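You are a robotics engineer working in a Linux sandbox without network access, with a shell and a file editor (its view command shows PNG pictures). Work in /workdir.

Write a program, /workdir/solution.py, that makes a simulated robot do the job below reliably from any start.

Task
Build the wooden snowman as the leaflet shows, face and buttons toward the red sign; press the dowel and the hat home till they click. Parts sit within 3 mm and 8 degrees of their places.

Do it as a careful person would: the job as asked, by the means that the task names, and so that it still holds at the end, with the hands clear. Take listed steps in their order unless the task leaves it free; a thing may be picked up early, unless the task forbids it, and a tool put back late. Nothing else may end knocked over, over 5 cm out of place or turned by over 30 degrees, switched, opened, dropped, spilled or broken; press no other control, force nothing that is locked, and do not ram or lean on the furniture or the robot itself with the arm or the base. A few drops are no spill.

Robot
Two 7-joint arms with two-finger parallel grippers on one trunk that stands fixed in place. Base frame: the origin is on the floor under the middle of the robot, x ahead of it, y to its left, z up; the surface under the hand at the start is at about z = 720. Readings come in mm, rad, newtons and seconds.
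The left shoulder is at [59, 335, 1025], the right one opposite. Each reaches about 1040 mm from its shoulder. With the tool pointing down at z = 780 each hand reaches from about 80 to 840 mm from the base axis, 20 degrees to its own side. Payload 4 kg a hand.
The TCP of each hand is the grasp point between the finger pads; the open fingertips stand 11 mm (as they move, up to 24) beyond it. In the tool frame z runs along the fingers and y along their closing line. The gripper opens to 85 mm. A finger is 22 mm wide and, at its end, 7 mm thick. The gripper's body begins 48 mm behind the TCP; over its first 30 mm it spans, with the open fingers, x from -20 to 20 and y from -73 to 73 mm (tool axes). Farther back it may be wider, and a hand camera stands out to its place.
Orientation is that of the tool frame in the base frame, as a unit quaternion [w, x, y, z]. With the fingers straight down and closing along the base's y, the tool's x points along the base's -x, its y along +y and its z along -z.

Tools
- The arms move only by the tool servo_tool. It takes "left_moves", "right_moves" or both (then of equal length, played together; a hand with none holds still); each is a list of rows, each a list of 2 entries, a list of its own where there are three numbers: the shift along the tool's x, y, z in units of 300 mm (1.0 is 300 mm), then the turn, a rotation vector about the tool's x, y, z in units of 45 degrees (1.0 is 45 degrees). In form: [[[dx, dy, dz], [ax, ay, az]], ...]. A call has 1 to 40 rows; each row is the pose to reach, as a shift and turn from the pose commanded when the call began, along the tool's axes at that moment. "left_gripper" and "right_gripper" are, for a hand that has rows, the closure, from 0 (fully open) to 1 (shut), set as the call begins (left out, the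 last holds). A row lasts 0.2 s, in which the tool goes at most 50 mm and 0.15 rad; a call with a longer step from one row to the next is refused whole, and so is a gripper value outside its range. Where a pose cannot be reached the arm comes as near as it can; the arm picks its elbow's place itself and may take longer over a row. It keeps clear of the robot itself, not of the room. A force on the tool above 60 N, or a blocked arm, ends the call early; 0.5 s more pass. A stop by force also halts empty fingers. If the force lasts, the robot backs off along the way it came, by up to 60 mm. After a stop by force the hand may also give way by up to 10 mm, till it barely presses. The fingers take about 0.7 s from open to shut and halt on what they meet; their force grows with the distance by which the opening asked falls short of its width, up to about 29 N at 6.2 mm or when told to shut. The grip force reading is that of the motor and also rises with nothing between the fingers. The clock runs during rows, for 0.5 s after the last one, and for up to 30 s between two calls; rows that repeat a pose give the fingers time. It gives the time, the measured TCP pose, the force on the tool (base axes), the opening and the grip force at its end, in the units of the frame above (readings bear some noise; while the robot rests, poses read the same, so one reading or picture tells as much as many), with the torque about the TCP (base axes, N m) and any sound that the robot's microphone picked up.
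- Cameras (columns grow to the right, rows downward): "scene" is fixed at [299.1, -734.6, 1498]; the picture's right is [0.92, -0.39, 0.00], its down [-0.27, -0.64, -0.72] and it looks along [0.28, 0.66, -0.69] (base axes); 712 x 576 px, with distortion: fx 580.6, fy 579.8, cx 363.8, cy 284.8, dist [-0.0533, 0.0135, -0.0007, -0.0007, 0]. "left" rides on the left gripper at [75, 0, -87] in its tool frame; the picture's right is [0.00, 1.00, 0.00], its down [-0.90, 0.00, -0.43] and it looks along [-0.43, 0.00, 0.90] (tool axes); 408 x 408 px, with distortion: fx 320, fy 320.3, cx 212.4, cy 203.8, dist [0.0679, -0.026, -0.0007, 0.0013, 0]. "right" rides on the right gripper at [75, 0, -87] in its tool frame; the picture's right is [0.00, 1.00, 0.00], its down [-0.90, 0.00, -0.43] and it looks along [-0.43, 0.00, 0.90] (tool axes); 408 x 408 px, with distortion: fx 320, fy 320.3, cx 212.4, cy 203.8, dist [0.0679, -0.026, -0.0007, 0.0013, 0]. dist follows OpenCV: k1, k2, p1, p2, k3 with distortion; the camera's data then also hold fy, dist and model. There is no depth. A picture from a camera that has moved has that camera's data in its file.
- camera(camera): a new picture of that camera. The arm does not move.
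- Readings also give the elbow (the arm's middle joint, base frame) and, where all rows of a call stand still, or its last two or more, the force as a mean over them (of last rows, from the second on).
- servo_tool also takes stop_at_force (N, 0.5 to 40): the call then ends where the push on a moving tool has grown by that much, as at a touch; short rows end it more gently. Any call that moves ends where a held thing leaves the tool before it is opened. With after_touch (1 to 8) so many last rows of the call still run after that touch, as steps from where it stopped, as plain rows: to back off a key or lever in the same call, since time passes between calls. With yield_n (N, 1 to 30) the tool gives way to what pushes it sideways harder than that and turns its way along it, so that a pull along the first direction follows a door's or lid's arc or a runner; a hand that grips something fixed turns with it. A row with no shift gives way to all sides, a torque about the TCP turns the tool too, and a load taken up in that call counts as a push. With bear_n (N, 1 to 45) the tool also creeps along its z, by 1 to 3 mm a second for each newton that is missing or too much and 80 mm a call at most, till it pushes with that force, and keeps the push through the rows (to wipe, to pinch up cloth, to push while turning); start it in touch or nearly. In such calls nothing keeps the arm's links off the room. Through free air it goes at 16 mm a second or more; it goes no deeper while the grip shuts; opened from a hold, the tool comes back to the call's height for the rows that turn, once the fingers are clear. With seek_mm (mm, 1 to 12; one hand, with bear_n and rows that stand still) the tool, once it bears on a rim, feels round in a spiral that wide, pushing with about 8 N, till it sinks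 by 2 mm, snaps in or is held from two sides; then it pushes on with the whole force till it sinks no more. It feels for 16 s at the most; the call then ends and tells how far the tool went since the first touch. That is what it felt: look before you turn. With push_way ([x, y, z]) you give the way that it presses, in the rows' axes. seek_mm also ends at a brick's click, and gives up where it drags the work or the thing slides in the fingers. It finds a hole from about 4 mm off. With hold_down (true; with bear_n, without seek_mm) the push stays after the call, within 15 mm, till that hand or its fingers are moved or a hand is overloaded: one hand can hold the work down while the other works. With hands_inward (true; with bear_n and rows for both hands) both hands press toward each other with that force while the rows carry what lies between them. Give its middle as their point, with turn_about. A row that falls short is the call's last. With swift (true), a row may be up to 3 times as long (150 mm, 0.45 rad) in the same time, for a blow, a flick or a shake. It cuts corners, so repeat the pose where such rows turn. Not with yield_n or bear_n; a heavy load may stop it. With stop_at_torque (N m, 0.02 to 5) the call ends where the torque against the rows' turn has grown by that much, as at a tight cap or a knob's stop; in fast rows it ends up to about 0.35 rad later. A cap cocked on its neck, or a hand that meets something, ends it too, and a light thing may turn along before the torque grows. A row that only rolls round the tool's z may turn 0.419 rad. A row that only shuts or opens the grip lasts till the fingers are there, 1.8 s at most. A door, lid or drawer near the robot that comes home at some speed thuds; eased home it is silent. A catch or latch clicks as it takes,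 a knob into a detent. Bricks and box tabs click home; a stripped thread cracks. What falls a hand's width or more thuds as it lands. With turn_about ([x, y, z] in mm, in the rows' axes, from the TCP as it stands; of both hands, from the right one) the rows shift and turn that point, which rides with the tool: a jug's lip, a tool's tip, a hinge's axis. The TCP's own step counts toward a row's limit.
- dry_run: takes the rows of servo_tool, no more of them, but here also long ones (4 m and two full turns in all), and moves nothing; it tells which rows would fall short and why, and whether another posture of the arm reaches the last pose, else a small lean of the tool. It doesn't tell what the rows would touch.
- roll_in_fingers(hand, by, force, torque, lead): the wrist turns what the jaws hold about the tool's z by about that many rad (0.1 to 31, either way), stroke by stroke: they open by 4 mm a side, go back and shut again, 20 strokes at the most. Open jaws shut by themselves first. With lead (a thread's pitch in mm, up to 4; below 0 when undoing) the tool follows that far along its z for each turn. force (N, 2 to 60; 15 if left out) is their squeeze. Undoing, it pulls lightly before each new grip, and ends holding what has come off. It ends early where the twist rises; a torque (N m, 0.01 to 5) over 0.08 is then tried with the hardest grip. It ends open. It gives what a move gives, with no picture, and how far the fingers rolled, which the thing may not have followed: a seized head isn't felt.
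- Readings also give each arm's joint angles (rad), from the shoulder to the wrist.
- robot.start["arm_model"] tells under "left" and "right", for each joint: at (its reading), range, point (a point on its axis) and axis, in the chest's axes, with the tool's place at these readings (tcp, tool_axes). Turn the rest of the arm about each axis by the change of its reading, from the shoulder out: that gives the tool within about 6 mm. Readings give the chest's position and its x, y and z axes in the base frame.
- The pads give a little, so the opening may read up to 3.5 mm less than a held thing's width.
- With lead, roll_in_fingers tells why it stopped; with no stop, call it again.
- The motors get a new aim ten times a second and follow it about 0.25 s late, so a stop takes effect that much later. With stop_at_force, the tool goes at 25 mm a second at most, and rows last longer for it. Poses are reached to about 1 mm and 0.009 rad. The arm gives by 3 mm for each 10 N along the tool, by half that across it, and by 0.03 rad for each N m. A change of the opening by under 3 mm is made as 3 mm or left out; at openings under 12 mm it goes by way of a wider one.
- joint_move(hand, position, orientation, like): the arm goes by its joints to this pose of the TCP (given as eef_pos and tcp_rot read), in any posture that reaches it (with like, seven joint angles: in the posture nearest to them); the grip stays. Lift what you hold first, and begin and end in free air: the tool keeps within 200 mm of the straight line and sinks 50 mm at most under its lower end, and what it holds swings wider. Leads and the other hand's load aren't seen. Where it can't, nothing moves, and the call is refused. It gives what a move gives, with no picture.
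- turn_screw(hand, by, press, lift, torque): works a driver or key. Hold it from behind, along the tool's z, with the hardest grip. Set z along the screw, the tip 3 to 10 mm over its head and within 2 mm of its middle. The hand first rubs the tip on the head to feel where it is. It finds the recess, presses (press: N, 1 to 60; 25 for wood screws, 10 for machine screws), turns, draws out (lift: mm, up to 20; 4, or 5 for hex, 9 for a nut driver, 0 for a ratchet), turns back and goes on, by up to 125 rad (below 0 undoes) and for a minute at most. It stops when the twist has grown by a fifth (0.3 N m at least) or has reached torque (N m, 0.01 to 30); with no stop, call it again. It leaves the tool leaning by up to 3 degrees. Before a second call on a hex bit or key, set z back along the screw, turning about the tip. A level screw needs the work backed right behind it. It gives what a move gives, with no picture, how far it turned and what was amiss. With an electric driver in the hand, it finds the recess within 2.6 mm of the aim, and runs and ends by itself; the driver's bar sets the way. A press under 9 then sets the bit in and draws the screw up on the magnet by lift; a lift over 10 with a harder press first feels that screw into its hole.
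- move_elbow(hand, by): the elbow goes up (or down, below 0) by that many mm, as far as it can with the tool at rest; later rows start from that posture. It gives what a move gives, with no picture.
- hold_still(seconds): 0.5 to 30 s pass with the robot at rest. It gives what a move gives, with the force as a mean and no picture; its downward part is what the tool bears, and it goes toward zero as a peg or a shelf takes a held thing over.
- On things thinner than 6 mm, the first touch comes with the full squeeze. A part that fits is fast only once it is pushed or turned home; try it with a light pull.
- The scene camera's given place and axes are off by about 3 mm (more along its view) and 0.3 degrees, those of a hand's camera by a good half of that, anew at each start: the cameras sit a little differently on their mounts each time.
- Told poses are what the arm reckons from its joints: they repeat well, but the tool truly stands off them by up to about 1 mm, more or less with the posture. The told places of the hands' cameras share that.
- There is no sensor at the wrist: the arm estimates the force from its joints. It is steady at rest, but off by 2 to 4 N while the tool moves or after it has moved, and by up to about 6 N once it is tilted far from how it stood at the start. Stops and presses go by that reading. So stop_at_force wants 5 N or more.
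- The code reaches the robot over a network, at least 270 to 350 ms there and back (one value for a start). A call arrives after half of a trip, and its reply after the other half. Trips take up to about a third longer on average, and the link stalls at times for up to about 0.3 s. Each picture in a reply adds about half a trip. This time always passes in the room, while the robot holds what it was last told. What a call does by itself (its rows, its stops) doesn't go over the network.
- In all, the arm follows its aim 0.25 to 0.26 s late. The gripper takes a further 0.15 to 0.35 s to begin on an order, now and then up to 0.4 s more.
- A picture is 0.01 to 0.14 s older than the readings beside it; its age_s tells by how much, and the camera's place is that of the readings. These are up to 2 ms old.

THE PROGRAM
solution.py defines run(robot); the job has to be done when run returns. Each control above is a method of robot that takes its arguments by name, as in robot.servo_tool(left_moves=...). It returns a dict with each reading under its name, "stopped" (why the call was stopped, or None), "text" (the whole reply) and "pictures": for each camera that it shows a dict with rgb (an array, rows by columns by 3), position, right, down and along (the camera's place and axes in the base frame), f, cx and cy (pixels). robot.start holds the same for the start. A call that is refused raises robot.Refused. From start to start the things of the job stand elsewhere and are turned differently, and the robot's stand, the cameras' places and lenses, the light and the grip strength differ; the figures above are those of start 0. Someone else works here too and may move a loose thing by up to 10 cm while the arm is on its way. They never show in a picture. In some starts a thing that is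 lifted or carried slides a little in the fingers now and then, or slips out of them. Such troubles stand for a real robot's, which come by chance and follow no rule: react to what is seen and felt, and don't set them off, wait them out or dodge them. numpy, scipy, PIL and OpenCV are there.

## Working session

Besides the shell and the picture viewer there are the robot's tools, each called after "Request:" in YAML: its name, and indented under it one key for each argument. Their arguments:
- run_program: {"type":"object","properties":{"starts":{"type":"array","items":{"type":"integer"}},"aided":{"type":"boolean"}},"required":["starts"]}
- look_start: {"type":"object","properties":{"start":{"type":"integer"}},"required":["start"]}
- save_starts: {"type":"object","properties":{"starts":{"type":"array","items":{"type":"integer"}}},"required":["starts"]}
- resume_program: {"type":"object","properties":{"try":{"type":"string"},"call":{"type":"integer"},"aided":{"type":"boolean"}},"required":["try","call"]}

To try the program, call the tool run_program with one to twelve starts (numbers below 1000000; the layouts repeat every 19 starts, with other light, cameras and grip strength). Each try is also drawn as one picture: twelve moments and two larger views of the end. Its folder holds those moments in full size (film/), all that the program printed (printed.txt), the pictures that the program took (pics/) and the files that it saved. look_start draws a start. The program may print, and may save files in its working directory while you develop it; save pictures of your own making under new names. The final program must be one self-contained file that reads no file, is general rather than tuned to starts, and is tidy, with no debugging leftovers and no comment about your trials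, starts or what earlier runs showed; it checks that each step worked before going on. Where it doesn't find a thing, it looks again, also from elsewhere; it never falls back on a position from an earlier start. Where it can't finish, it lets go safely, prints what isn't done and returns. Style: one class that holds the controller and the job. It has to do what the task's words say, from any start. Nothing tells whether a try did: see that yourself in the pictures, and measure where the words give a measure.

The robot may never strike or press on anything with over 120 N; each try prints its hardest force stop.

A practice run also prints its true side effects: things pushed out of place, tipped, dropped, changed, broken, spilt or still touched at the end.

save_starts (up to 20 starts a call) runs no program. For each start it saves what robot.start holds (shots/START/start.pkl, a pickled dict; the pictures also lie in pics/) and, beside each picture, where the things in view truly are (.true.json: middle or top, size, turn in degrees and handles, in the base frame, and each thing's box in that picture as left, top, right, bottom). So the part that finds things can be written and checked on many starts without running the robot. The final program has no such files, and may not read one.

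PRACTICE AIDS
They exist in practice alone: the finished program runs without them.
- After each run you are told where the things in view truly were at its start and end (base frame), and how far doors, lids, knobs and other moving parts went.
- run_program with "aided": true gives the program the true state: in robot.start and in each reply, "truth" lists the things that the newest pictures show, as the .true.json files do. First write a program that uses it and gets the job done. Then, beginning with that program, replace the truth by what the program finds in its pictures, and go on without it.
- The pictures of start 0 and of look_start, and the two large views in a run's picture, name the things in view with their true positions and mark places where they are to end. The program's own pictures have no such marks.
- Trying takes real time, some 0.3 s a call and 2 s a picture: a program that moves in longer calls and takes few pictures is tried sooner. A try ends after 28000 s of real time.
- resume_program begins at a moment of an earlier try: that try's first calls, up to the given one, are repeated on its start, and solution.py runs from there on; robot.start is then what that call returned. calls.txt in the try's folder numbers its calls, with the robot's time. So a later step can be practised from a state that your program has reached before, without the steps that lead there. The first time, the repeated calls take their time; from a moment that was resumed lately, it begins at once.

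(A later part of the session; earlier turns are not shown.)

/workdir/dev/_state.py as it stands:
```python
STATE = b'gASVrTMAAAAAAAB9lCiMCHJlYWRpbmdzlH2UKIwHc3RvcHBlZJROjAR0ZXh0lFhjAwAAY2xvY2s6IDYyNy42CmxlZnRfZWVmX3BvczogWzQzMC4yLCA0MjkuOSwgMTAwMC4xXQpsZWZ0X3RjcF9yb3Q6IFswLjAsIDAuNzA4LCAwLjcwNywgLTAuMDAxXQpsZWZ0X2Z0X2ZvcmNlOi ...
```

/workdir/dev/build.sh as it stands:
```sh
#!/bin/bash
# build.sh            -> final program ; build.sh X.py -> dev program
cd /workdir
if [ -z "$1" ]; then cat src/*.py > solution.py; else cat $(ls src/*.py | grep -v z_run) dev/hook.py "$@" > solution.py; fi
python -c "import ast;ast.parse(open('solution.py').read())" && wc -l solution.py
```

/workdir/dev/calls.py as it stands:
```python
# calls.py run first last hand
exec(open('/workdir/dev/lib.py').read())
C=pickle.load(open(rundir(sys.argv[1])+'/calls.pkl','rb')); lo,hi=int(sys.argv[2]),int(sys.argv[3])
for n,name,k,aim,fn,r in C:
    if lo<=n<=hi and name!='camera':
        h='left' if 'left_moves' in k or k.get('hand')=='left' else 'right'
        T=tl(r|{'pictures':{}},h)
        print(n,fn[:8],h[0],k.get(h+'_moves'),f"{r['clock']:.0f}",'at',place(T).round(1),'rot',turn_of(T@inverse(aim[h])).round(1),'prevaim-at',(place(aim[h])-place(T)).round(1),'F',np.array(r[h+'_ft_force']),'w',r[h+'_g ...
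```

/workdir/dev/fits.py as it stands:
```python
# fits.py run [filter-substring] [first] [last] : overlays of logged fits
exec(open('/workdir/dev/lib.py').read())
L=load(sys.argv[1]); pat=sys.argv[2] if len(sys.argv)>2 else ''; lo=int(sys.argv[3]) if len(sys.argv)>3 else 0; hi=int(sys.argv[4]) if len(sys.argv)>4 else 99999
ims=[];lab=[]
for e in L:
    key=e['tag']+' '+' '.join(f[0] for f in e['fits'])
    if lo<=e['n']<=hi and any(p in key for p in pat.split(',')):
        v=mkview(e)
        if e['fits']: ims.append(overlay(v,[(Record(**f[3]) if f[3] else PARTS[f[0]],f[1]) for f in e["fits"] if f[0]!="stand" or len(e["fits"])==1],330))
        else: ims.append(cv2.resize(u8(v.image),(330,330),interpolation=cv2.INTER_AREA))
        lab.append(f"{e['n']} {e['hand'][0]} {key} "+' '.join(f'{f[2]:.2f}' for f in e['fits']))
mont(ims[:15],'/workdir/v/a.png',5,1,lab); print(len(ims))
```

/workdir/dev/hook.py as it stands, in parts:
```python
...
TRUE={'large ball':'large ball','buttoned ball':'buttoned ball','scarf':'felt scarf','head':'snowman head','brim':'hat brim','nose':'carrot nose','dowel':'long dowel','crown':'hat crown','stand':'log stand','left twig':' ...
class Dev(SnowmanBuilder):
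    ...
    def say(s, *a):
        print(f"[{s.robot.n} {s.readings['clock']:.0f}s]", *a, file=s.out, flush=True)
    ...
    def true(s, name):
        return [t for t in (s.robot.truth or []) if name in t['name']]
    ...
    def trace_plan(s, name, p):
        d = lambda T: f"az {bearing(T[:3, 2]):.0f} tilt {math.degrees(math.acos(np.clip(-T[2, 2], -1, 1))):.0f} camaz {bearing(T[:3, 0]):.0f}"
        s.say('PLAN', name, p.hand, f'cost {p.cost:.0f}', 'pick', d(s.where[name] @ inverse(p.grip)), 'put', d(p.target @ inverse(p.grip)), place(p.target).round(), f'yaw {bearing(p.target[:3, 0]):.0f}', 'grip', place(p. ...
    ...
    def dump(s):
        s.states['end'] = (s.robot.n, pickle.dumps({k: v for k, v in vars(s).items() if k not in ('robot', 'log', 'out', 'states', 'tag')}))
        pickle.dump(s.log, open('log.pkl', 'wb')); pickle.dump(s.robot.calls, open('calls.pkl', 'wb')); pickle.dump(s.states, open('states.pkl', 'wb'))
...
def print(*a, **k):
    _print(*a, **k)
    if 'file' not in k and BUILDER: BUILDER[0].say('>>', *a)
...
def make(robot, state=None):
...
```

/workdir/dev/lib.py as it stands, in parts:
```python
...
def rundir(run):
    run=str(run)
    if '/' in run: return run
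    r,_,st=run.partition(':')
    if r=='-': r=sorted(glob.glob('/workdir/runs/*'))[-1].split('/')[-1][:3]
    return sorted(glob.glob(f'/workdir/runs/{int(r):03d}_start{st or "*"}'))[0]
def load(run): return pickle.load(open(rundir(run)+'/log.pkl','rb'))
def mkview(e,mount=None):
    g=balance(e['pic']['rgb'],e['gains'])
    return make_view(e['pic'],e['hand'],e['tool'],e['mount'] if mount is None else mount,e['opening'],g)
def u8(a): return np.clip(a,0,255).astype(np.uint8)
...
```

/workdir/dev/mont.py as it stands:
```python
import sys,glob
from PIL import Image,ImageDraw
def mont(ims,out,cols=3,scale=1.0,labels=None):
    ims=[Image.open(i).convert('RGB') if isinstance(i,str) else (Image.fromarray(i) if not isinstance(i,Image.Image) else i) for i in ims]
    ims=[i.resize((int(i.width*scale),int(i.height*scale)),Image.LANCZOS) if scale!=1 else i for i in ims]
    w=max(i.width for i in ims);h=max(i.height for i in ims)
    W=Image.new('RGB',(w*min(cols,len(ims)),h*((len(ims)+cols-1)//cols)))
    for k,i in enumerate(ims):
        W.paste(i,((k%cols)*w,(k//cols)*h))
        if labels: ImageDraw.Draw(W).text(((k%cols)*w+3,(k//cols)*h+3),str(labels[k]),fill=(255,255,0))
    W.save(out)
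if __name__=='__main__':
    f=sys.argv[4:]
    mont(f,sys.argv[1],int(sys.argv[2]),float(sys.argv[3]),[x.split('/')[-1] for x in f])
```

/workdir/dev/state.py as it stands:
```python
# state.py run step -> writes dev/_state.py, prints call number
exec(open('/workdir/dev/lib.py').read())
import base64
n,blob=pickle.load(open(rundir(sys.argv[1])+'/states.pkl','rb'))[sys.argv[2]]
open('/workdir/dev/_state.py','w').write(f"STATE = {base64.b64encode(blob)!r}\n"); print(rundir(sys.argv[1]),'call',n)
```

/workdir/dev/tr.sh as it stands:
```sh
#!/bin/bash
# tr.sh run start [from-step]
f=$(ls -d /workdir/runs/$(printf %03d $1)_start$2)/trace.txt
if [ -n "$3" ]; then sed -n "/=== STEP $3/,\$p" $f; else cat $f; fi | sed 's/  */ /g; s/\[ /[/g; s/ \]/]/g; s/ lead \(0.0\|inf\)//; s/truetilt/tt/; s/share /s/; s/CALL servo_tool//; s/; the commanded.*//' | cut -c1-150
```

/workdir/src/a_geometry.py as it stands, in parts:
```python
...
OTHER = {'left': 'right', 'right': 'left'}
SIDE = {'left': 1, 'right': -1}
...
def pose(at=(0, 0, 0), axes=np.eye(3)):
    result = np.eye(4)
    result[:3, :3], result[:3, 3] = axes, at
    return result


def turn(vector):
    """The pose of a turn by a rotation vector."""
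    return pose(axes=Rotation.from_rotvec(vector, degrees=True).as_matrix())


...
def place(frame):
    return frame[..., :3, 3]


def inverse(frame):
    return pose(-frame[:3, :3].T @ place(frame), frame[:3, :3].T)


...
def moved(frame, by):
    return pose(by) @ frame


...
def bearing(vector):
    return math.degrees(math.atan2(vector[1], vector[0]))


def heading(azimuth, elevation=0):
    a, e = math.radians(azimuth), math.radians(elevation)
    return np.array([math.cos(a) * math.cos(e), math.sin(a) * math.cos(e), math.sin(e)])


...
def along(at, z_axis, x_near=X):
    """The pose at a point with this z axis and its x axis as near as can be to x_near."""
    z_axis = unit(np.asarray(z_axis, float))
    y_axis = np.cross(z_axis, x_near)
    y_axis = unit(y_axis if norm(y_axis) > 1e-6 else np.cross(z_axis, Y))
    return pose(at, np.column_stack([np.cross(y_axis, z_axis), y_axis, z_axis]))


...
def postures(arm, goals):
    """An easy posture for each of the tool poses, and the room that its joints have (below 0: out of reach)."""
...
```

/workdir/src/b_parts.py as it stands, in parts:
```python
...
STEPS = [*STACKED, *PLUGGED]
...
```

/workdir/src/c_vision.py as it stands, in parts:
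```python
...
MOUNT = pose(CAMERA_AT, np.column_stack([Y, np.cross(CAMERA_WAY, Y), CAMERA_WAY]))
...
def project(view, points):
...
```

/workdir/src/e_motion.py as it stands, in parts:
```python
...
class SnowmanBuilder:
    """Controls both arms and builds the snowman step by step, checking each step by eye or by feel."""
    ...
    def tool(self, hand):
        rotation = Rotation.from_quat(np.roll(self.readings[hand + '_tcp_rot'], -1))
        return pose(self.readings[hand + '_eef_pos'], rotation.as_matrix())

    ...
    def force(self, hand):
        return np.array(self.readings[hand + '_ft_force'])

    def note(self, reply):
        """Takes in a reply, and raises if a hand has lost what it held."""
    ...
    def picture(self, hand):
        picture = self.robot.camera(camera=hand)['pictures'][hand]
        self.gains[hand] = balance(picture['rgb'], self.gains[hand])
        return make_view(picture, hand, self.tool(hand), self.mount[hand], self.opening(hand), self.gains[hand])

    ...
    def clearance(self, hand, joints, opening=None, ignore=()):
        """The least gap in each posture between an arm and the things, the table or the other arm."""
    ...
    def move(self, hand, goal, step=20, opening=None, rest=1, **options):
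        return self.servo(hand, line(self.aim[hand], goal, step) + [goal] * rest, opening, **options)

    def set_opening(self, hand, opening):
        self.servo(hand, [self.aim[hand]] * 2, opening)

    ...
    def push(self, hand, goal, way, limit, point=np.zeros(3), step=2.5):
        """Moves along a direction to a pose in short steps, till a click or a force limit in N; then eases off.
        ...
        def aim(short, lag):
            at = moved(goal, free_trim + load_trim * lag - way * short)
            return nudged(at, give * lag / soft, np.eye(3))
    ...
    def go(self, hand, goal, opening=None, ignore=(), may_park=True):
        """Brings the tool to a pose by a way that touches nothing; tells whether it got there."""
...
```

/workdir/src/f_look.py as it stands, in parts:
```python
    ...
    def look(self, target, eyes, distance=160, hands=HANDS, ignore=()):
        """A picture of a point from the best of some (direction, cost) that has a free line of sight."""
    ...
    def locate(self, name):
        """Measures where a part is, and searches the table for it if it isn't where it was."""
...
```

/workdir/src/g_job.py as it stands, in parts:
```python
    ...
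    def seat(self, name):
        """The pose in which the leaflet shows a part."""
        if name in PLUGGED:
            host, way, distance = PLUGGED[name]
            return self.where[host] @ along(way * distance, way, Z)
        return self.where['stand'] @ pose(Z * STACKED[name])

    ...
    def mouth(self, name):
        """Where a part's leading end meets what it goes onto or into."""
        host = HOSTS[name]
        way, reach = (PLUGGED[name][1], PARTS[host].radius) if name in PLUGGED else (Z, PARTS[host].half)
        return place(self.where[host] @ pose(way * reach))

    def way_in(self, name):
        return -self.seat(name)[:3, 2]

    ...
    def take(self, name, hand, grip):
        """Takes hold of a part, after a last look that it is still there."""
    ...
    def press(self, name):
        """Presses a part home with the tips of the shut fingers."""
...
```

View /workdir/v/a.png

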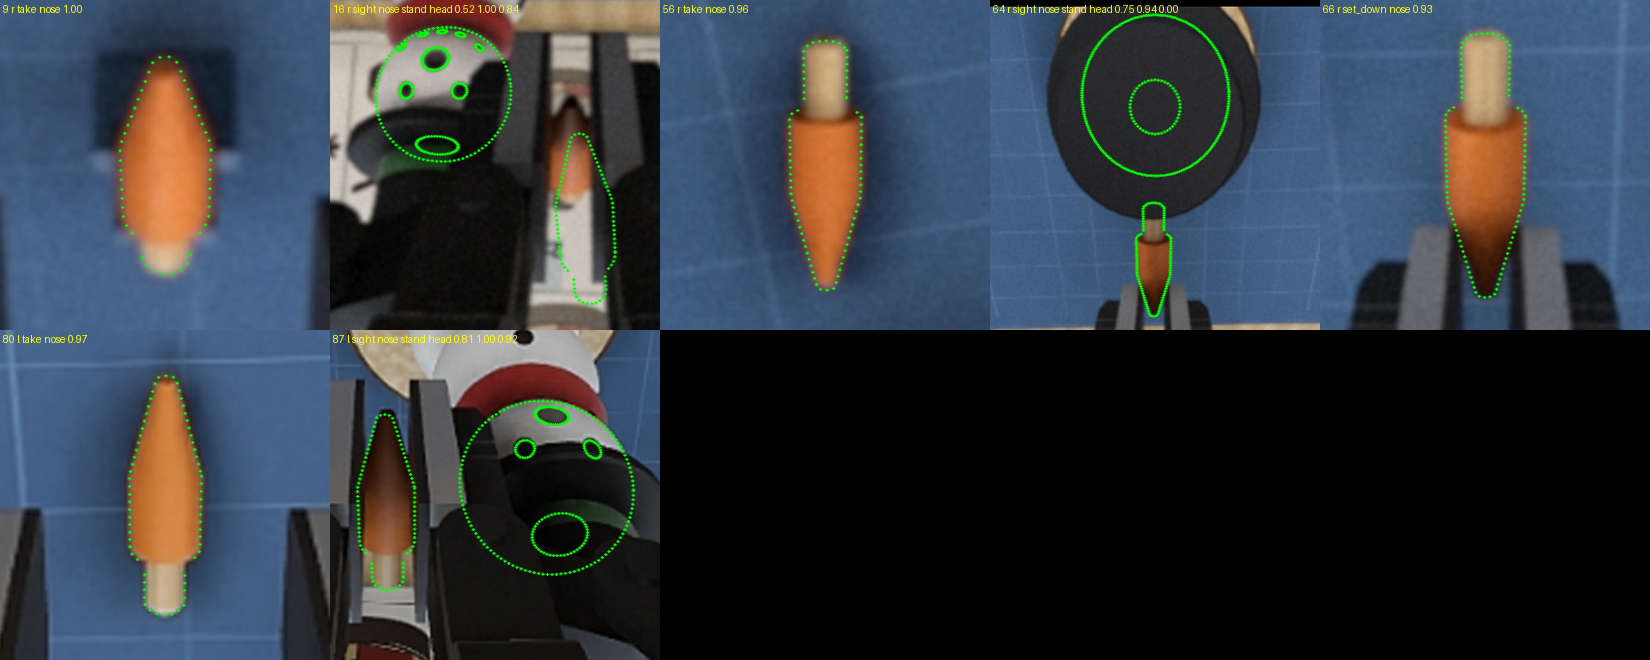

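```bash
cd /workdir && tail -3 runs/021_start2/calls.txt | cut -c1-200; python dev/state.py 21:2 end; ls v | head -50; cat > dev/x7.py <<'E'
def truth(b, names=('nose','head','crown','stand','buttoned ball')):
    b.say('TRUTH', [(n, t['centre'], t['yaw'], t['tilt']) for n in names for t in b.true(TRUE[n])])
def run(robot):
    b = make(robot, STATE)
    try:
        b.tag='side'
        at = place(b.where['head'])+[-19,0,0]
        b.look(at, [(heading(100, 10), 0),(heading(110, 15), 5)], 110, ignore=STEPS); truth(b)
        b.where['nose'] = pose((571,-62,855), b.seat('nose')[:3,:3])
        b.press('nose')
        b.look(at, [(heading(100, 10), 0),(heading(110, 15), 5)], 110, ignore=STEPS); truth(b)
        b.look(at, [(heading(180, 20), 0),(heading(170, 25), 5)], 130, ignore=STEPS); truth(b)
    finally:
        b.dump()
E
dev/build.sh dev/_state.py dev/x7.py
```

```text
407 841.1 s servo_tool
408 842.8 s servo_tool
409 844.8 s servo_tool
/workdir/runs/021_start2 call 102
a.png
b.png
leaf0.png
sc0.png
sc12.png
sc18.png
sc6.png
1686 solution.py
```

Request:
resume_program:
  try: "021_start2"
  call: 409
  aided: true

```text
start 2: the program ran to its end; ended at 883 s after 15 calls; force stops 0; side effects: none; picture: runs/022_start2/film.png
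truly, at the start (base frame, mm): large ball middle [616.0, 63.0, 749.0], turned 120.0 degrees; buttoned ball middle [468.0, -334.0, 745.0], turned -176.0 degrees; felt scarf middle [613.0, 285.0, 730.0], turned -152.0 degrees; snowman head middle [432.0, -205.0, 742.0], turned -155.0 degrees; hat brim middle [655.0, -285.0, 737.0], turned -90.0 degrees; carrot nose middle [535.0, 205.0, 742.0], turned 180.0 degrees; twig arm middle [515.0, 297.0, 742.0], turned 90.0 degrees; twig arm middle [525.0, -397.0, 742.0], turned -90.0 degrees; long dowel middle [665.0, -185.0, 804.0], turned 180.0 degrees; hat crown middle [612.0, -413.0, 739.0], turned -43.0 degrees; log stand middle [595.0, -65.0, 743.0], turned -90.0 degrees; snowman project board middle [575.0, -65.0, 738.0], turned -90.0 degrees; snowman leaflet middle [856.0, -39.0, 853.0], turned -93.0 degrees
truly, at the end (base frame, mm): large ball middle [596.0, -64.0, 769.0], turned -179.0 degrees; buttoned ball middle [596.0, -63.0, 811.0], turned -90.0 degrees; felt scarf middle [601.0, -61.0, 834.0], turned -91.0 degrees; snowman head middle [596.0, -63.0, 854.0], turned -91.0 degrees; hat brim middle [596.0, -63.0, 872.0], turned 89.0 degrees; carrot nose middle [475.0, -84.0, 732.0], turned -9.0 degrees; twig arm middle [515.0, 297.0, 742.0], turned 90.0 degrees; twig arm middle [525.0, -397.0, 742.0], turned -90.0 degrees; long dowel middle [596.0, -63.0, 810.0], turned 0.0 degrees; hat crown middle [596.0, -63.0, 889.0], turned -44.0 degrees; log stand middle [596.0, -64.0, 743.0], turned -90.0 degrees; snowman project board middle [575.0, -65.0, 738.0], turned -90.0 degrees; snowman leaflet middle [856.0, -39.0, 853.0], turned -93.0 degrees
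```

```bash
cd /workdir && dev/tr.sh 22 2; cat runs/022_start2/trace.txt | grep TRUTH; python dev/fits.py 22:2 ; python dev/calls.py 22:2 0 15; python - <<'E'
exec(open('/workdir/dev/lib.py').read())
L=load('22:2'); mont([u8(mkview(e).image) for e in L],'/workdir/v/a.png',3,1.4,[str(e['n']) for e in L])
E
```

```text
[5 858s] TRUTH [('nose', [475.0, -84.0, 732.0], -9.0, 124), ('head', [596.0, -63.0, 854.0], -91.0, 0), ('crown', [596.0, -63.0, 889.0], -44.0, 0), ('s
[10 869s] pushed nose short -4.0 clicks 2
[13 876s] TRUTH [('nose', [475.0, -84.0, 732.0], -9.0, 124), ('head', [596.0, -63.0, 854.0], -91.0, 0), ('crown', [596.0, -63.0, 889.0], -44.0, 0), ('
[15 882s] TRUTH [('nose', [475.0, -84.0, 732.0], -9.0, 124), ('head', [596.0, -63.0, 854.0], -91.0, 0), ('crown', [596.0, -63.0, 889.0], -44.0, 0), ('
[5 858s] TRUTH [('nose', [475.0, -84.0, 732.0], -9.0, 124), ('head', [596.0, -63.0, 854.0], -91.0, 0), ('crown', [596.0, -63.0, 889.0], -44.0, 0), ('stand', [596.0, -64.0, 743.0], -90.0, 0), ('buttoned ball', [596.0, -63.0, 811.0], -90.0, 0)]
[13 876s] TRUTH [('nose', [475.0, -84.0, 732.0], -9.0, 124), ('head', [596.0, -63.0, 854.0], -91.0, 0), ('crown', [596.0, -63.0, 889.0], -44.0, 0), ('stand', [596.0, -64.0, 743.0], -90.0, 0), ('buttoned ball', [596.0, -63.0, 811.0], -90.0, 0)]
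[15 882s] TRUTH [('nose', [475.0, -84.0, 732.0], -9.0, 124), ('head', [596.0, -63.0, 854.0], -91.0, 0), ('crown', [596.0, -63.0, 889.0], -44.0, 0), ('stand', [596.0, -64.0, 743.0], -90.0, 0), ('buttoned ball', [596.0, -63.0, 811.0], -90.0, 0)]
3
1 <genexpr l 4 847 at [ 553.9  -61.7 1041. ] rot [-0.4  0.  -0.1] prevaim-at [  -0.7   -0.2 -122. ] F [ 0.8 -0.7 -1.3] w 26.7 0.0
2 <genexpr l None 851 at [ 429.8  429.6 1040.4] rot [-0.3  0.7 62.3] prevaim-at [ 123.4 -491.5   -0.4] F [0.8 0.2 0.7] w 26.7 0.1
3 <genexpr l 2 853 at [430.  430.3 999.8] rot [-0.1 -0.1 -0.2] prevaim-at [ 0.  -0.3 40.2] F [-0.1  0.6 -1. ] w 26.7 0.1
4 go r 23 858 at [537.4 -78.4 873.4] rot [-75.1  28.7  99.8] prevaim-at [-107.4 -351.6  126.6] F [-2.2  1.2  3.1] w 85.2 0.0
6 <genexpr r 20 864 at [512.3 -58.9 857.8] rot [-83.9  64.7  66.8] prevaim-at [ 25.5 -19.6  15.7] F [-2.   0.7  3.5] w 0.0 38.3
7 push r 2 865 at [516.6 -59.  857.7] rot [ 0.1 -0.   0. ] prevaim-at [-4.2  0.1  0.3] F [-2.   0.4  3.1] w 0.0 37.8
8 push r 2 867 at [520.3 -58.9 857.8] rot [ 0.1 -0.   0. ] prevaim-at [-3.9 -0.2  0.2] F [-1.4  0.2  2.8] w 0.0 38.3
9 push r 2 868 at [524.3 -59.2 858. ] rot [ 0.1 -0.   0. ] prevaim-at [-3.9  0.1 -0. ] F [-1.1  0.8  3.6] w 0.0 38.4
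10 push r 2 869 at [526.  -59.2 858. ] rot [ 0.1 -0.   0. ] prevaim-at [-1.6 -0.2  0. ] F [-1.3  0.3  3.1] w 0.0 38.2
11 press r 5 871 at [501.6 -58.5 858.8] rot [ 0. -0. -0.] prevaim-at [24.8 -1.  -0.9] F [-1.8  2.4  0.9] w 0.0 38.0
12 <genexpr r 20 876 at [537.3 -78.3 873.6] rot [ 83.7 -64.7 -66.8] prevaim-at [-35.9  19.5 -15.4] F [-3.7  1.1  3.1] w 85.2 0.1
14 <genexpr r 21 882 at [566.  -41.1 899.4] rot [-80.3  61.3  81.4] prevaim-at [-28.2 -37.4 -25.9] F [-1.3  3.   3.1] w 85.2 0.0
```

```bash
cd /workdir && ls runs/021_start2/film runs/021_start2/pics | head -40; cat > dev/x7.py <<'E'
def truth(b, names=('nose','head','crown','stand','buttoned ball','left twig')):
    b.say('TRUTH', ' '.join(f"{n[:4]}{[int(c) for c in t['centre']]}y{t['yaw']:.0f}t{t['tilt']}" for n in names for t in b.true(TRUE[n]) if t['centre'][2]>800 or n=='stand'))
def run(robot):
    b = make(robot, STATE)
    try:
        name='nose'
        b.locate(name)
        plan=b.plan(name); hand=plan.hand; b.trace_plan(name,plan); eye=OTHER[hand]
        frame=b.where[name]
        b.take(name,hand,plan.grip)
        b.move(hand, moved(b.aim[hand], Z*25), step=10)
        load=b.held[hand]
        home=b.seat(name)@inverse(load.grip); way=b.way_in(name)
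        b.go(hand, moved(home,-way*25))
        b.tag='side'
        b.look(b.mouth(name), [(heading(bearing(-way)-SIDE[hand]*a, u), abs(a-80)+u) for a in (60,70,80,90) for u in (5,15)], 120, hands=[eye], ignore=STEPS); truth(b)
        b.picture(hand)
        for d in (15,12,9,6,3,0,-2):
            b.push(hand, moved(home,-way*d), way, 5, step=3); b.say(d, place(b.tool(hand)@load.grip), b.force(hand)); b.picture(eye); truth(b)
        b.set_opening(hand, 27); b.held[hand]=None; b.picture(eye); truth(b)
        b.move(hand, b.aim[hand] @ pose(-Z * 45), step=12); b.picture(eye); truth(b)
        b.note(b.robot.hold_still(seconds=3)); b.picture(eye); truth(b)
    finally:
        b.dump()
E
python dev/state.py 19:2 nose; dev/build.sh dev/_state.py dev/x7.py
```

```text
runs/021_start2/film:
00_0s.png
01_33s.png
02_78s.png
03_105s.png
04_133s.png
05_195s.png
06_250s.png
07_361s.png
08_449s.png
09_562s.png
10_781s.png
11_845s.png

runs/021_start2/pics:
352_right.json
352_right.png
354_left.json
354_left.png
356_left.json
356_left.png
361_right.json
361_right.png
369_right.json
369_right.png
385_right.json
385_right.png
390_right.json
390_right.png
394_right.json
394_right.png
396_left.json
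396_left.png
399_right.json
399_right.png
401_right.json
401_right.png
403_left.json
403_left.png
406_right.json
/workdir/runs/019_start2 call 307
1696 solution.py
```

Request:
resume_program:
  try: "019_start2"
  call: 307
  aided: true

```text
start 2: the program crashed; ended at 666 s after 15 calls; force stops 0; side effects: snow nose is still touched; picture: runs/023_start2/film.png
truly, at the start (base frame, mm): large ball middle [616.0, 63.0, 749.0], turned 120.0 degrees; buttoned ball middle [468.0, -334.0, 745.0], turned -176.0 degrees; felt scarf middle [613.0, 285.0, 730.0], turned -152.0 degrees; snowman head middle [432.0, -205.0, 742.0], turned -155.0 degrees; hat brim middle [655.0, -285.0, 737.0], turned -90.0 degrees; carrot nose middle [535.0, 205.0, 742.0], turned 180.0 degrees; twig arm middle [515.0, 297.0, 742.0], turned 90.0 degrees; twig arm middle [525.0, -397.0, 742.0], turned -90.0 degrees; long dowel middle [665.0, -185.0, 804.0], turned 180.0 degrees; hat crown middle [612.0, -413.0, 739.0], turned -43.0 degrees; log stand middle [595.0, -65.0, 743.0], turned -90.0 degrees; snowman project board middle [575.0, -65.0, 738.0], turned -90.0 degrees; snowman leaflet middle [856.0, -39.0, 853.0], turned -93.0 degrees
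truly, at the end (base frame, mm): large ball middle [596.0, -64.0, 769.0], turned -179.0 degrees; buttoned ball middle [596.0, -63.0, 811.0], turned -90.0 degrees; felt scarf middle [601.0, -61.0, 834.0], turned -91.0 degrees; snowman head middle [596.0, -63.0, 854.0], turned -91.0 degrees; hat brim middle [596.0, -63.0, 872.0], turned 89.0 degrees; carrot nose middle [544.0, -62.0, 854.0], turned 179.0 degrees; twig arm middle [515.0, 297.0, 742.0], turned 90.0 degrees; twig arm middle [525.0, -397.0, 742.0], turned -90.0 degrees; long dowel middle [596.0, -63.0, 810.0], turned 0.0 degrees; hat crown middle [596.0, -63.0, 889.0], turned -44.0 degrees; log stand middle [596.0, -64.0, 743.0], turned -90.0 degrees; snowman project board middle [575.0, -65.0, 738.0], turned -90.0 degrees; snowman leaflet middle [856.0, -39.0, 853.0], turned -93.0 degrees
Traceback (most recent call last):
  File "solution.py", line 1688, in run
    b.look(b.mouth(name), [(heading(bearing(-way)-SIDE[hand]*a, u), abs(a-80)+u) for a in (60,70,80,90) for u in (5,15)], 120, hands=[eye], ignore=STEPS); truth(b)
    ~~~~~~^^^^^^^^^^^^^^^^^^^^^^^^^^^^^^^^^^^^^^^^^^^^^^^^^^^^^^^^^^^^^^^^^^^^^^^^^^^^^^^^^^^^^^^^^^^^^^^^^^^^^^^^^^^^^^^^^^^^^^^^^^^^^^^^^^^^^^^^^^^^^^^
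  File "solution.py", line 1043, in look
    raise RuntimeError('there is no free place to look from')
RuntimeError: there is no free place to look from
```

```bash
cd /workdir && sed -i 's/for u in (5,15)\], 120,/for u in (5,15,25)], 185,/' dev/x7.py && sed -i 's/for a in (60,70,80,90)/for a in (60,70,80,90,100)/' dev/x7.py && dev/build.sh dev/_state.py dev/x7.py; grep PLAN runs/023_start2/trace.txt
```

```text
1696 solution.py
[4 636s] PLAN nose right cost 20 pick az -0 tilt 25 camaz 180 put az -1 tilt 25 camaz 179 [569. -62. 854.] yaw -97 grip [-17.7   0.   24.5]
```

Request:
resume_program:
  try: "019_start2"
  call: 307
  aided: true

```text
start 2: the program crashed; ended at 666 s after 15 calls; force stops 0; side effects: snow nose is still touched; picture: runs/024_start2/film.png
truly, at the start (base frame, mm): large ball middle [616.0, 63.0, 749.0], turned 120.0 degrees; buttoned ball middle [468.0, -334.0, 745.0], turned -176.0 degrees; felt scarf middle [613.0, 285.0, 730.0], turned -152.0 degrees; snowman head middle [432.0, -205.0, 742.0], turned -155.0 degrees; hat brim middle [655.0, -285.0, 737.0], turned -90.0 degrees; carrot nose middle [535.0, 205.0, 742.0], turned 180.0 degrees; twig arm middle [515.0, 297.0, 742.0], turned 90.0 degrees; twig arm middle [525.0, -397.0, 742.0], turned -90.0 degrees; long dowel middle [665.0, -185.0, 804.0], turned 180.0 degrees; hat crown middle [612.0, -413.0, 739.0], turned -43.0 degrees; log stand middle [595.0, -65.0, 743.0], turned -90.0 degrees; snowman project board middle [575.0, -65.0, 738.0], turned -90.0 degrees; snowman leaflet middle [856.0, -39.0, 853.0], turned -93.0 degrees
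truly, at the end (base frame, mm): large ball middle [596.0, -64.0, 769.0], turned -179.0 degrees; buttoned ball middle [596.0, -63.0, 811.0], turned -90.0 degrees; felt scarf middle [601.0, -61.0, 834.0], turned -91.0 degrees; snowman head middle [596.0, -63.0, 854.0], turned -91.0 degrees; hat brim middle [596.0, -63.0, 872.0], turned 89.0 degrees; carrot nose middle [543.0, -62.0, 854.0], turned 179.0 degrees; twig arm middle [515.0, 297.0, 742.0], turned 90.0 degrees; twig arm middle [525.0, -397.0, 742.0], turned -90.0 degrees; long dowel middle [596.0, -63.0, 810.0], turned 0.0 degrees; hat crown middle [596.0, -63.0, 889.0], turned -44.0 degrees; log stand middle [596.0, -64.0, 743.0], turned -90.0 degrees; snowman project board middle [575.0, -65.0, 738.0], turned -90.0 degrees; snowman leaflet middle [856.0, -39.0, 853.0], turned -93.0 degrees
Traceback (most recent call last):
  File "solution.py", line 1688, in run
    b.look(b.mouth(name), [(heading(bearing(-way)-SIDE[hand]*a, u), abs(a-80)+u) for a in (60,70,80,90,100) for u in (5,15,25)], 185, hands=[eye], ignore=STEPS); truth(b)
    ~~~~~~^^^^^^^^^^^^^^^^^^^^^^^^^^^^^^^^^^^^^^^^^^^^^^^^^^^^^^^^^^^^^^^^^^^^^^^^^^^^^^^^^^^^^^^^^^^^^^^^^^^^^^^^^^^^^^^^^^^^^^^^^^^^^^^^^^^^^^^^^^^^^^^^^^^^^^
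  File "solution.py", line 1043, in look
    raise RuntimeError('there is no free place to look from')
RuntimeError: there is no free place to look from
```

```bash
cd /workdir && sed -i 's/bearing(-way)-SIDE\[hand\]\*a/bearing(-way)+SIDE[hand]*a/; s/for u in (5,15,25)\], 185,/for u in (5,15,25)], 160,/' dev/x7.py && dev/build.sh dev/_state.py dev/x7.py; cat >> dev/lib.py <<'E'
def builder(run, step='end'):
    exec(''.join(open(f).read() for f in sorted(glob.glob('/workdir/src/[e-y]_*.py'))), globals())
    n,blob=pickle.load(open(rundir(run)+'/states.pkl','rb'))[step]
    b=SnowmanBuilder.__new__(SnowmanBuilder); vars(b).update(pickle.loads(blob)); b.trace=lambda *a,**k:None
    return b
E
python - <<'E'
exec(open('/workdir/dev/lib.py').read())
b=builder('24:2'); way=b.way_in('nose'); target=b.mouth('nose')
for distance in (120,140,160,185):
  eyes=[(heading(180-a, u), abs(a-80)+u) for a in (60,70,80,90,100) for u in (5,15,25)]
  ch=[(along(target + w * distance, -w) @ turn(Z * roll) @ turn(X * -8) @ inverse(MOUNT), c) for w,c in eyes for roll in range(0,360,30)]
  j,room=postures(b.arms['left'],[g for g,_ in ch]); cl=b.clearance('left',j,85)
  print(distance,(room>0.12).sum(),((room>0.12)&(cl>12)).sum(),cl[room>0.12].max())
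E
```

```text
1696 solution.py
120 152 11 18.308568726002974
140 151 39 26.907954492704675
160 154 58 39.05716190092282
185 156 81 59.1849385819081
```

Request:
resume_program:
  try: "019_start2"
  call: 307
  aided: true

```text
start 2: the program ran to its end; ended at 700 s after 42 calls; force stops 0; side effects: none; picture: runs/025_start2/film.png
truly, at the start (base frame, mm): large ball middle [616.0, 63.0, 749.0], turned 120.0 degrees; buttoned ball middle [468.0, -334.0, 745.0], turned -176.0 degrees; felt scarf middle [613.0, 285.0, 730.0], turned -152.0 degrees; snowman head middle [432.0, -205.0, 742.0], turned -155.0 degrees; hat brim middle [655.0, -285.0, 737.0], turned -90.0 degrees; carrot nose middle [535.0, 205.0, 742.0], turned 180.0 degrees; twig arm middle [515.0, 297.0, 742.0], turned 90.0 degrees; twig arm middle [525.0, -397.0, 742.0], turned -90.0 degrees; long dowel middle [665.0, -185.0, 804.0], turned 180.0 degrees; hat crown middle [612.0, -413.0, 739.0], turned -43.0 degrees; log stand middle [595.0, -65.0, 743.0], turned -90.0 degrees; snowman project board middle [575.0, -65.0, 738.0], turned -90.0 degrees; snowman leaflet middle [856.0, -39.0, 853.0], turned -93.0 degrees
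truly, at the end (base frame, mm): large ball middle [597.0, -63.0, 769.0], turned -179.0 degrees; buttoned ball middle [598.0, -63.0, 811.0], turned -90.0 degrees; felt scarf middle [604.0, -61.0, 834.0], turned -91.0 degrees; snowman head middle [602.0, -63.0, 854.0], turned -91.0 degrees; hat brim middle [602.0, -63.0, 873.0], turned 89.0 degrees; carrot nose middle [572.0, -62.0, 855.0], turned 179.0 degrees; twig arm middle [515.0, 297.0, 742.0], turned 90.0 degrees; twig arm middle [525.0, -397.0, 742.0], turned -90.0 degrees; hat crown middle [602.0, -63.0, 888.0], turned -44.0 degrees; log stand middle [597.0, -64.0, 743.0], turned -90.0 degrees; snowman project board middle [575.0, -65.0, 738.0], turned -90.0 degrees; snowman leaflet middle [856.0, -39.0, 853.0], turned -93.0 degrees
```

```bash
cd /workdir && cut -c1-200 runs/025_start2/trace.txt | tail -22; python - <<'E'
exec(open('/workdir/dev/lib.py').read())
L=[e for e in load('25:2') if e['tag']=='side']
def crop(e):
    v=mkview(e); c=project(v,np.array([572,-63,854.])); z=3.2
    return cv2.warpAffine(u8(v.image),np.array([[z,0,200-z*c[0]],[0,z,200-z*c[1]]]),(400,400),flags=cv2.INTER_CUBIC)
mont([crop(e) for e in L],'/workdir/v/a.png',4,1,[str(e['n']) for e in L])
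E
```

```text
[2 632s] inspect nose l 1 [535.1 203.6 741.5] az -0.8 tilt 88.4 share 0.99 lead inf err [ 0.1 -1.4 -0.5] yaw -0.8 truetilt 0
[4 636s] inspect nose l 2 [535.1 203.7 741.8] az 22.2 tilt 89.5 share 0.99 lead inf err [ 0.1 -1.3 -0.2] yaw -0.2 truetilt 0
[4 636s] PLAN nose right cost 20 pick az -0 tilt 25 camaz 180 put az -1 tilt 25 camaz 179 [569. -62. 854.] yaw -97 grip [-17.7   0.   24.5]
[9 654s] take nose r 1 [535.1 204.8 742. ] az -0.4 tilt 90.0 share 1.00 lead 0.0 err [ 0.1 -0.2 -0. ] yaw -0.4 truetilt 0
[17 671s] TRUTH nose[544, -62, 854]y179t0 head[596, -63, 854]y-91t0 crow[596, -63, 889]y-44t0 stan[596, -64, 743]y-90t0 butt[596, -63, 811]y-90t0
[22 677s] 15 [554.75 -61.64 854.55] [-2.3  1.9  2.5]
[23 677s] TRUTH nose[555, -62, 854]y179t0 head[596, -63, 854]y-91t0 crow[596, -63, 889]y-44t0 stan[596, -64, 743]y-90t0 butt[596, -63, 811]y-90t0
[24 679s] 12 [556.75 -62.34 853.35] [-2.6  1.8  2.4]
[25 679s] TRUTH nose[557, -62, 853]y179t0 head[596, -63, 854]y-91t0 crow[596, -63, 889]y-44t0 stan[596, -64, 743]y-90t0 butt[596, -63, 811]y-90t0
[26 681s] 9 [559.75 -62.74 854.25] [-2.6  0.8  2.4]
[27 681s] TRUTH nose[560, -63, 854]y179t0 head[596, -63, 854]y-91t0 crow[596, -63, 889]y-44t0 stan[596, -64, 743]y-90t0 butt[596, -63, 811]y-90t0
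[28 683s] 6 [563.48 -61.9  853.8 ] [-2.3  1.   3.2]
[29 683s] TRUTH nose[563, -62, 854]y178t1 head[596, -63, 854]y-91t1 crow[596, -63, 889]y-44t0 stan[596, -64, 743]y-90t0 butt[596, -63, 811]y-90t0
[30 685s] 3 [566.15 -61.84 853.65] [-2.6  1.1  2.8]
[31 685s] TRUTH nose[566, -62, 854]y179t1 head[596, -63, 854]y-92t1 crow[596, -63, 889]y-44t0 stan[596, -64, 743]y-90t0 butt[596, -63, 811]y-90t0
[33 688s] 0 [569.25 -63.04 854.44] [-4.3  1.4  1.6]
[34 688s] TRUTH nose[569, -63, 855]y179t0 head[599, -63, 854]y-91t0 crow[599, -63, 889]y-44t1 stan[596, -64, 743]y-90t0 butt[597, -63, 811]y-90t1
[35 690s] -2 [571.05 -61.84 854.05] [-4.9  0.9  4.1]
[36 690s] TRUTH nose[572, -62, 854]y179t0 head[601, -63, 854]y-91t1 crow[602, -63, 889]y-44t2 stan[597, -64, 743]y-90t0 butt[599, -63, 811]y-90t2
[38 692s] TRUTH nose[572, -62, 855]y179t1 head[602, -63, 854]y-91t2 crow[602, -63, 888]y-44t2 stan[597, -64, 743]y-90t0 butt[598, -63, 811]y-90t2
[40 694s] TRUTH nose[572, -62, 855]y179t1 head[602, -63, 854]y-91t2 crow[602, -63, 888]y-44t2 stan[597, -64, 743]y-90t0 butt[598, -63, 811]y-90t2
[42 699s] TRUTH nose[572, -62, 855]y179t1 head[602, -63, 854]y-91t2 crow[602, -63, 888]y-44t2 stan[597, -64, 743]y-90t0 butt[598, -63, 811]y-90t2
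```

View /workdir/v/a.png

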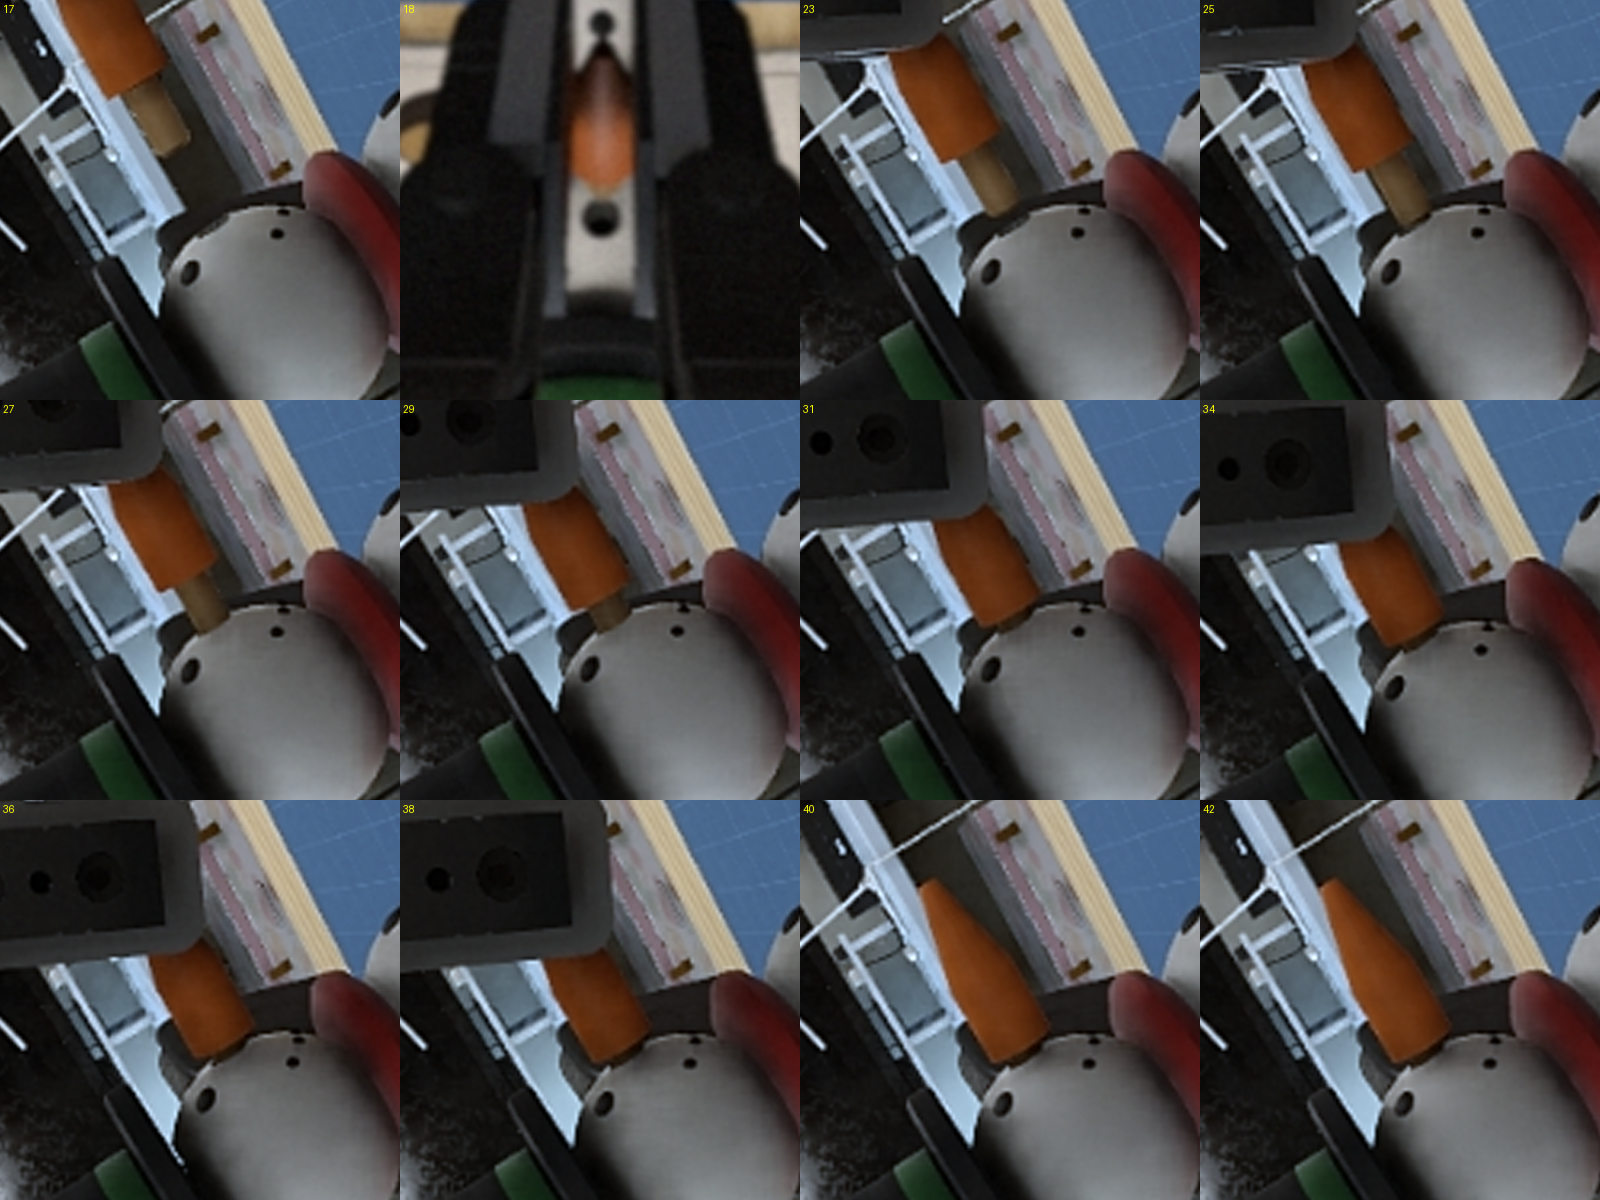

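View /workdir/v/leaf0.png

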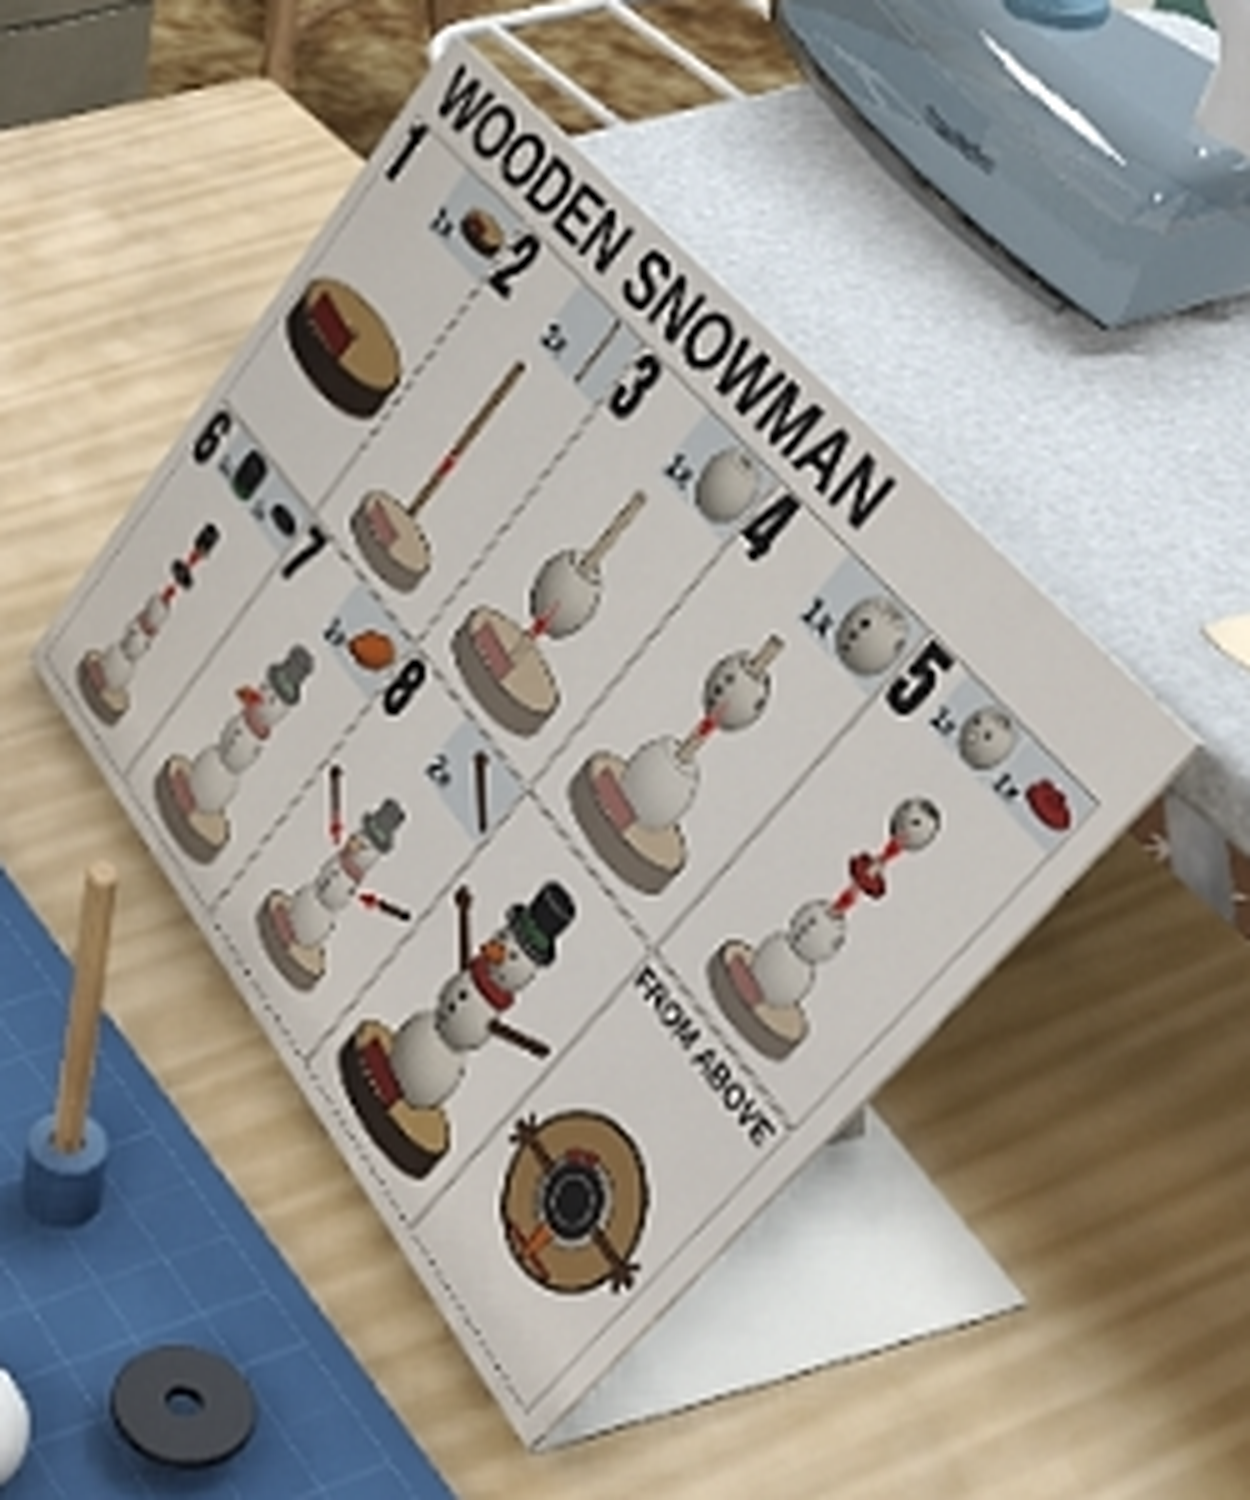

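```bash
cd /workdir && grep -l leaf dev/*.py; ls runs/002_start0/pics runs/003_start0/pics | head -70; cat dev/e1.py | head -30
```

```text
dev/e1.py
dev/t_det.py
runs/002_start0/pics:
000_left.json
000_left.png
000_right.json
000_right.png
000_scene.json
000_scene.png
002_right.json
002_right.png
004_right.json
004_right.png
007_right.json
007_right.png
009_right.json
009_right.png
012_right.json
012_right.png

runs/003_start0/pics:
000_left.json
000_left.png
000_right.json
000_right.png
000_scene.json
000_scene.png
006_right.json
006_right.png
008_right.json
008_right.png
014_right.json
014_right.png
016_right.json
016_right.png
019_right.json
019_right.png
022_right.json
022_right.png
027_right.json
027_right.png
032_right.json
032_right.png
035_right.json
035_right.png
037_right.json
037_right.png
042_right.json
042_right.png
049_left.json
049_left.png
051_left.json
051_left.png
054_left.json
054_left.png
056_left.json
056_left.png
061_left.json
061_left.png
064_left.json
064_left.png
069_left.json
069_left.png
071_left.json
071_left.png
076_left.json
076_left.png
081_left.json
081_left.png
def run(robot):
    print(os.getcwd(), os.listdir('.'))
    print(robot.start.get('truth'))
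    b=Base(robot)
    print([m for m in dir(robot) if not m.startswith('_')])
    # leaflet
    R=ry(-35)@DOWN
    for i,(y,z) in enumerate([(-60,880),(-200,880),(-260,800),(-150,800),(-30,800)]):
        x=800+(z-720)*0.6
        r=b.move('right',look_at([x,y,z],R,230)+[0,0,0] if z>850 else look_at([x,y,z+15],ry(-15)@DOWN,250),R if z>850 else ry(-15)@DOWN)
        if i==0: print(r['text']); print({k:type(v) for k,v in r.items()})
        b.snap('right',f'leaf{i}')
    b.save()
```

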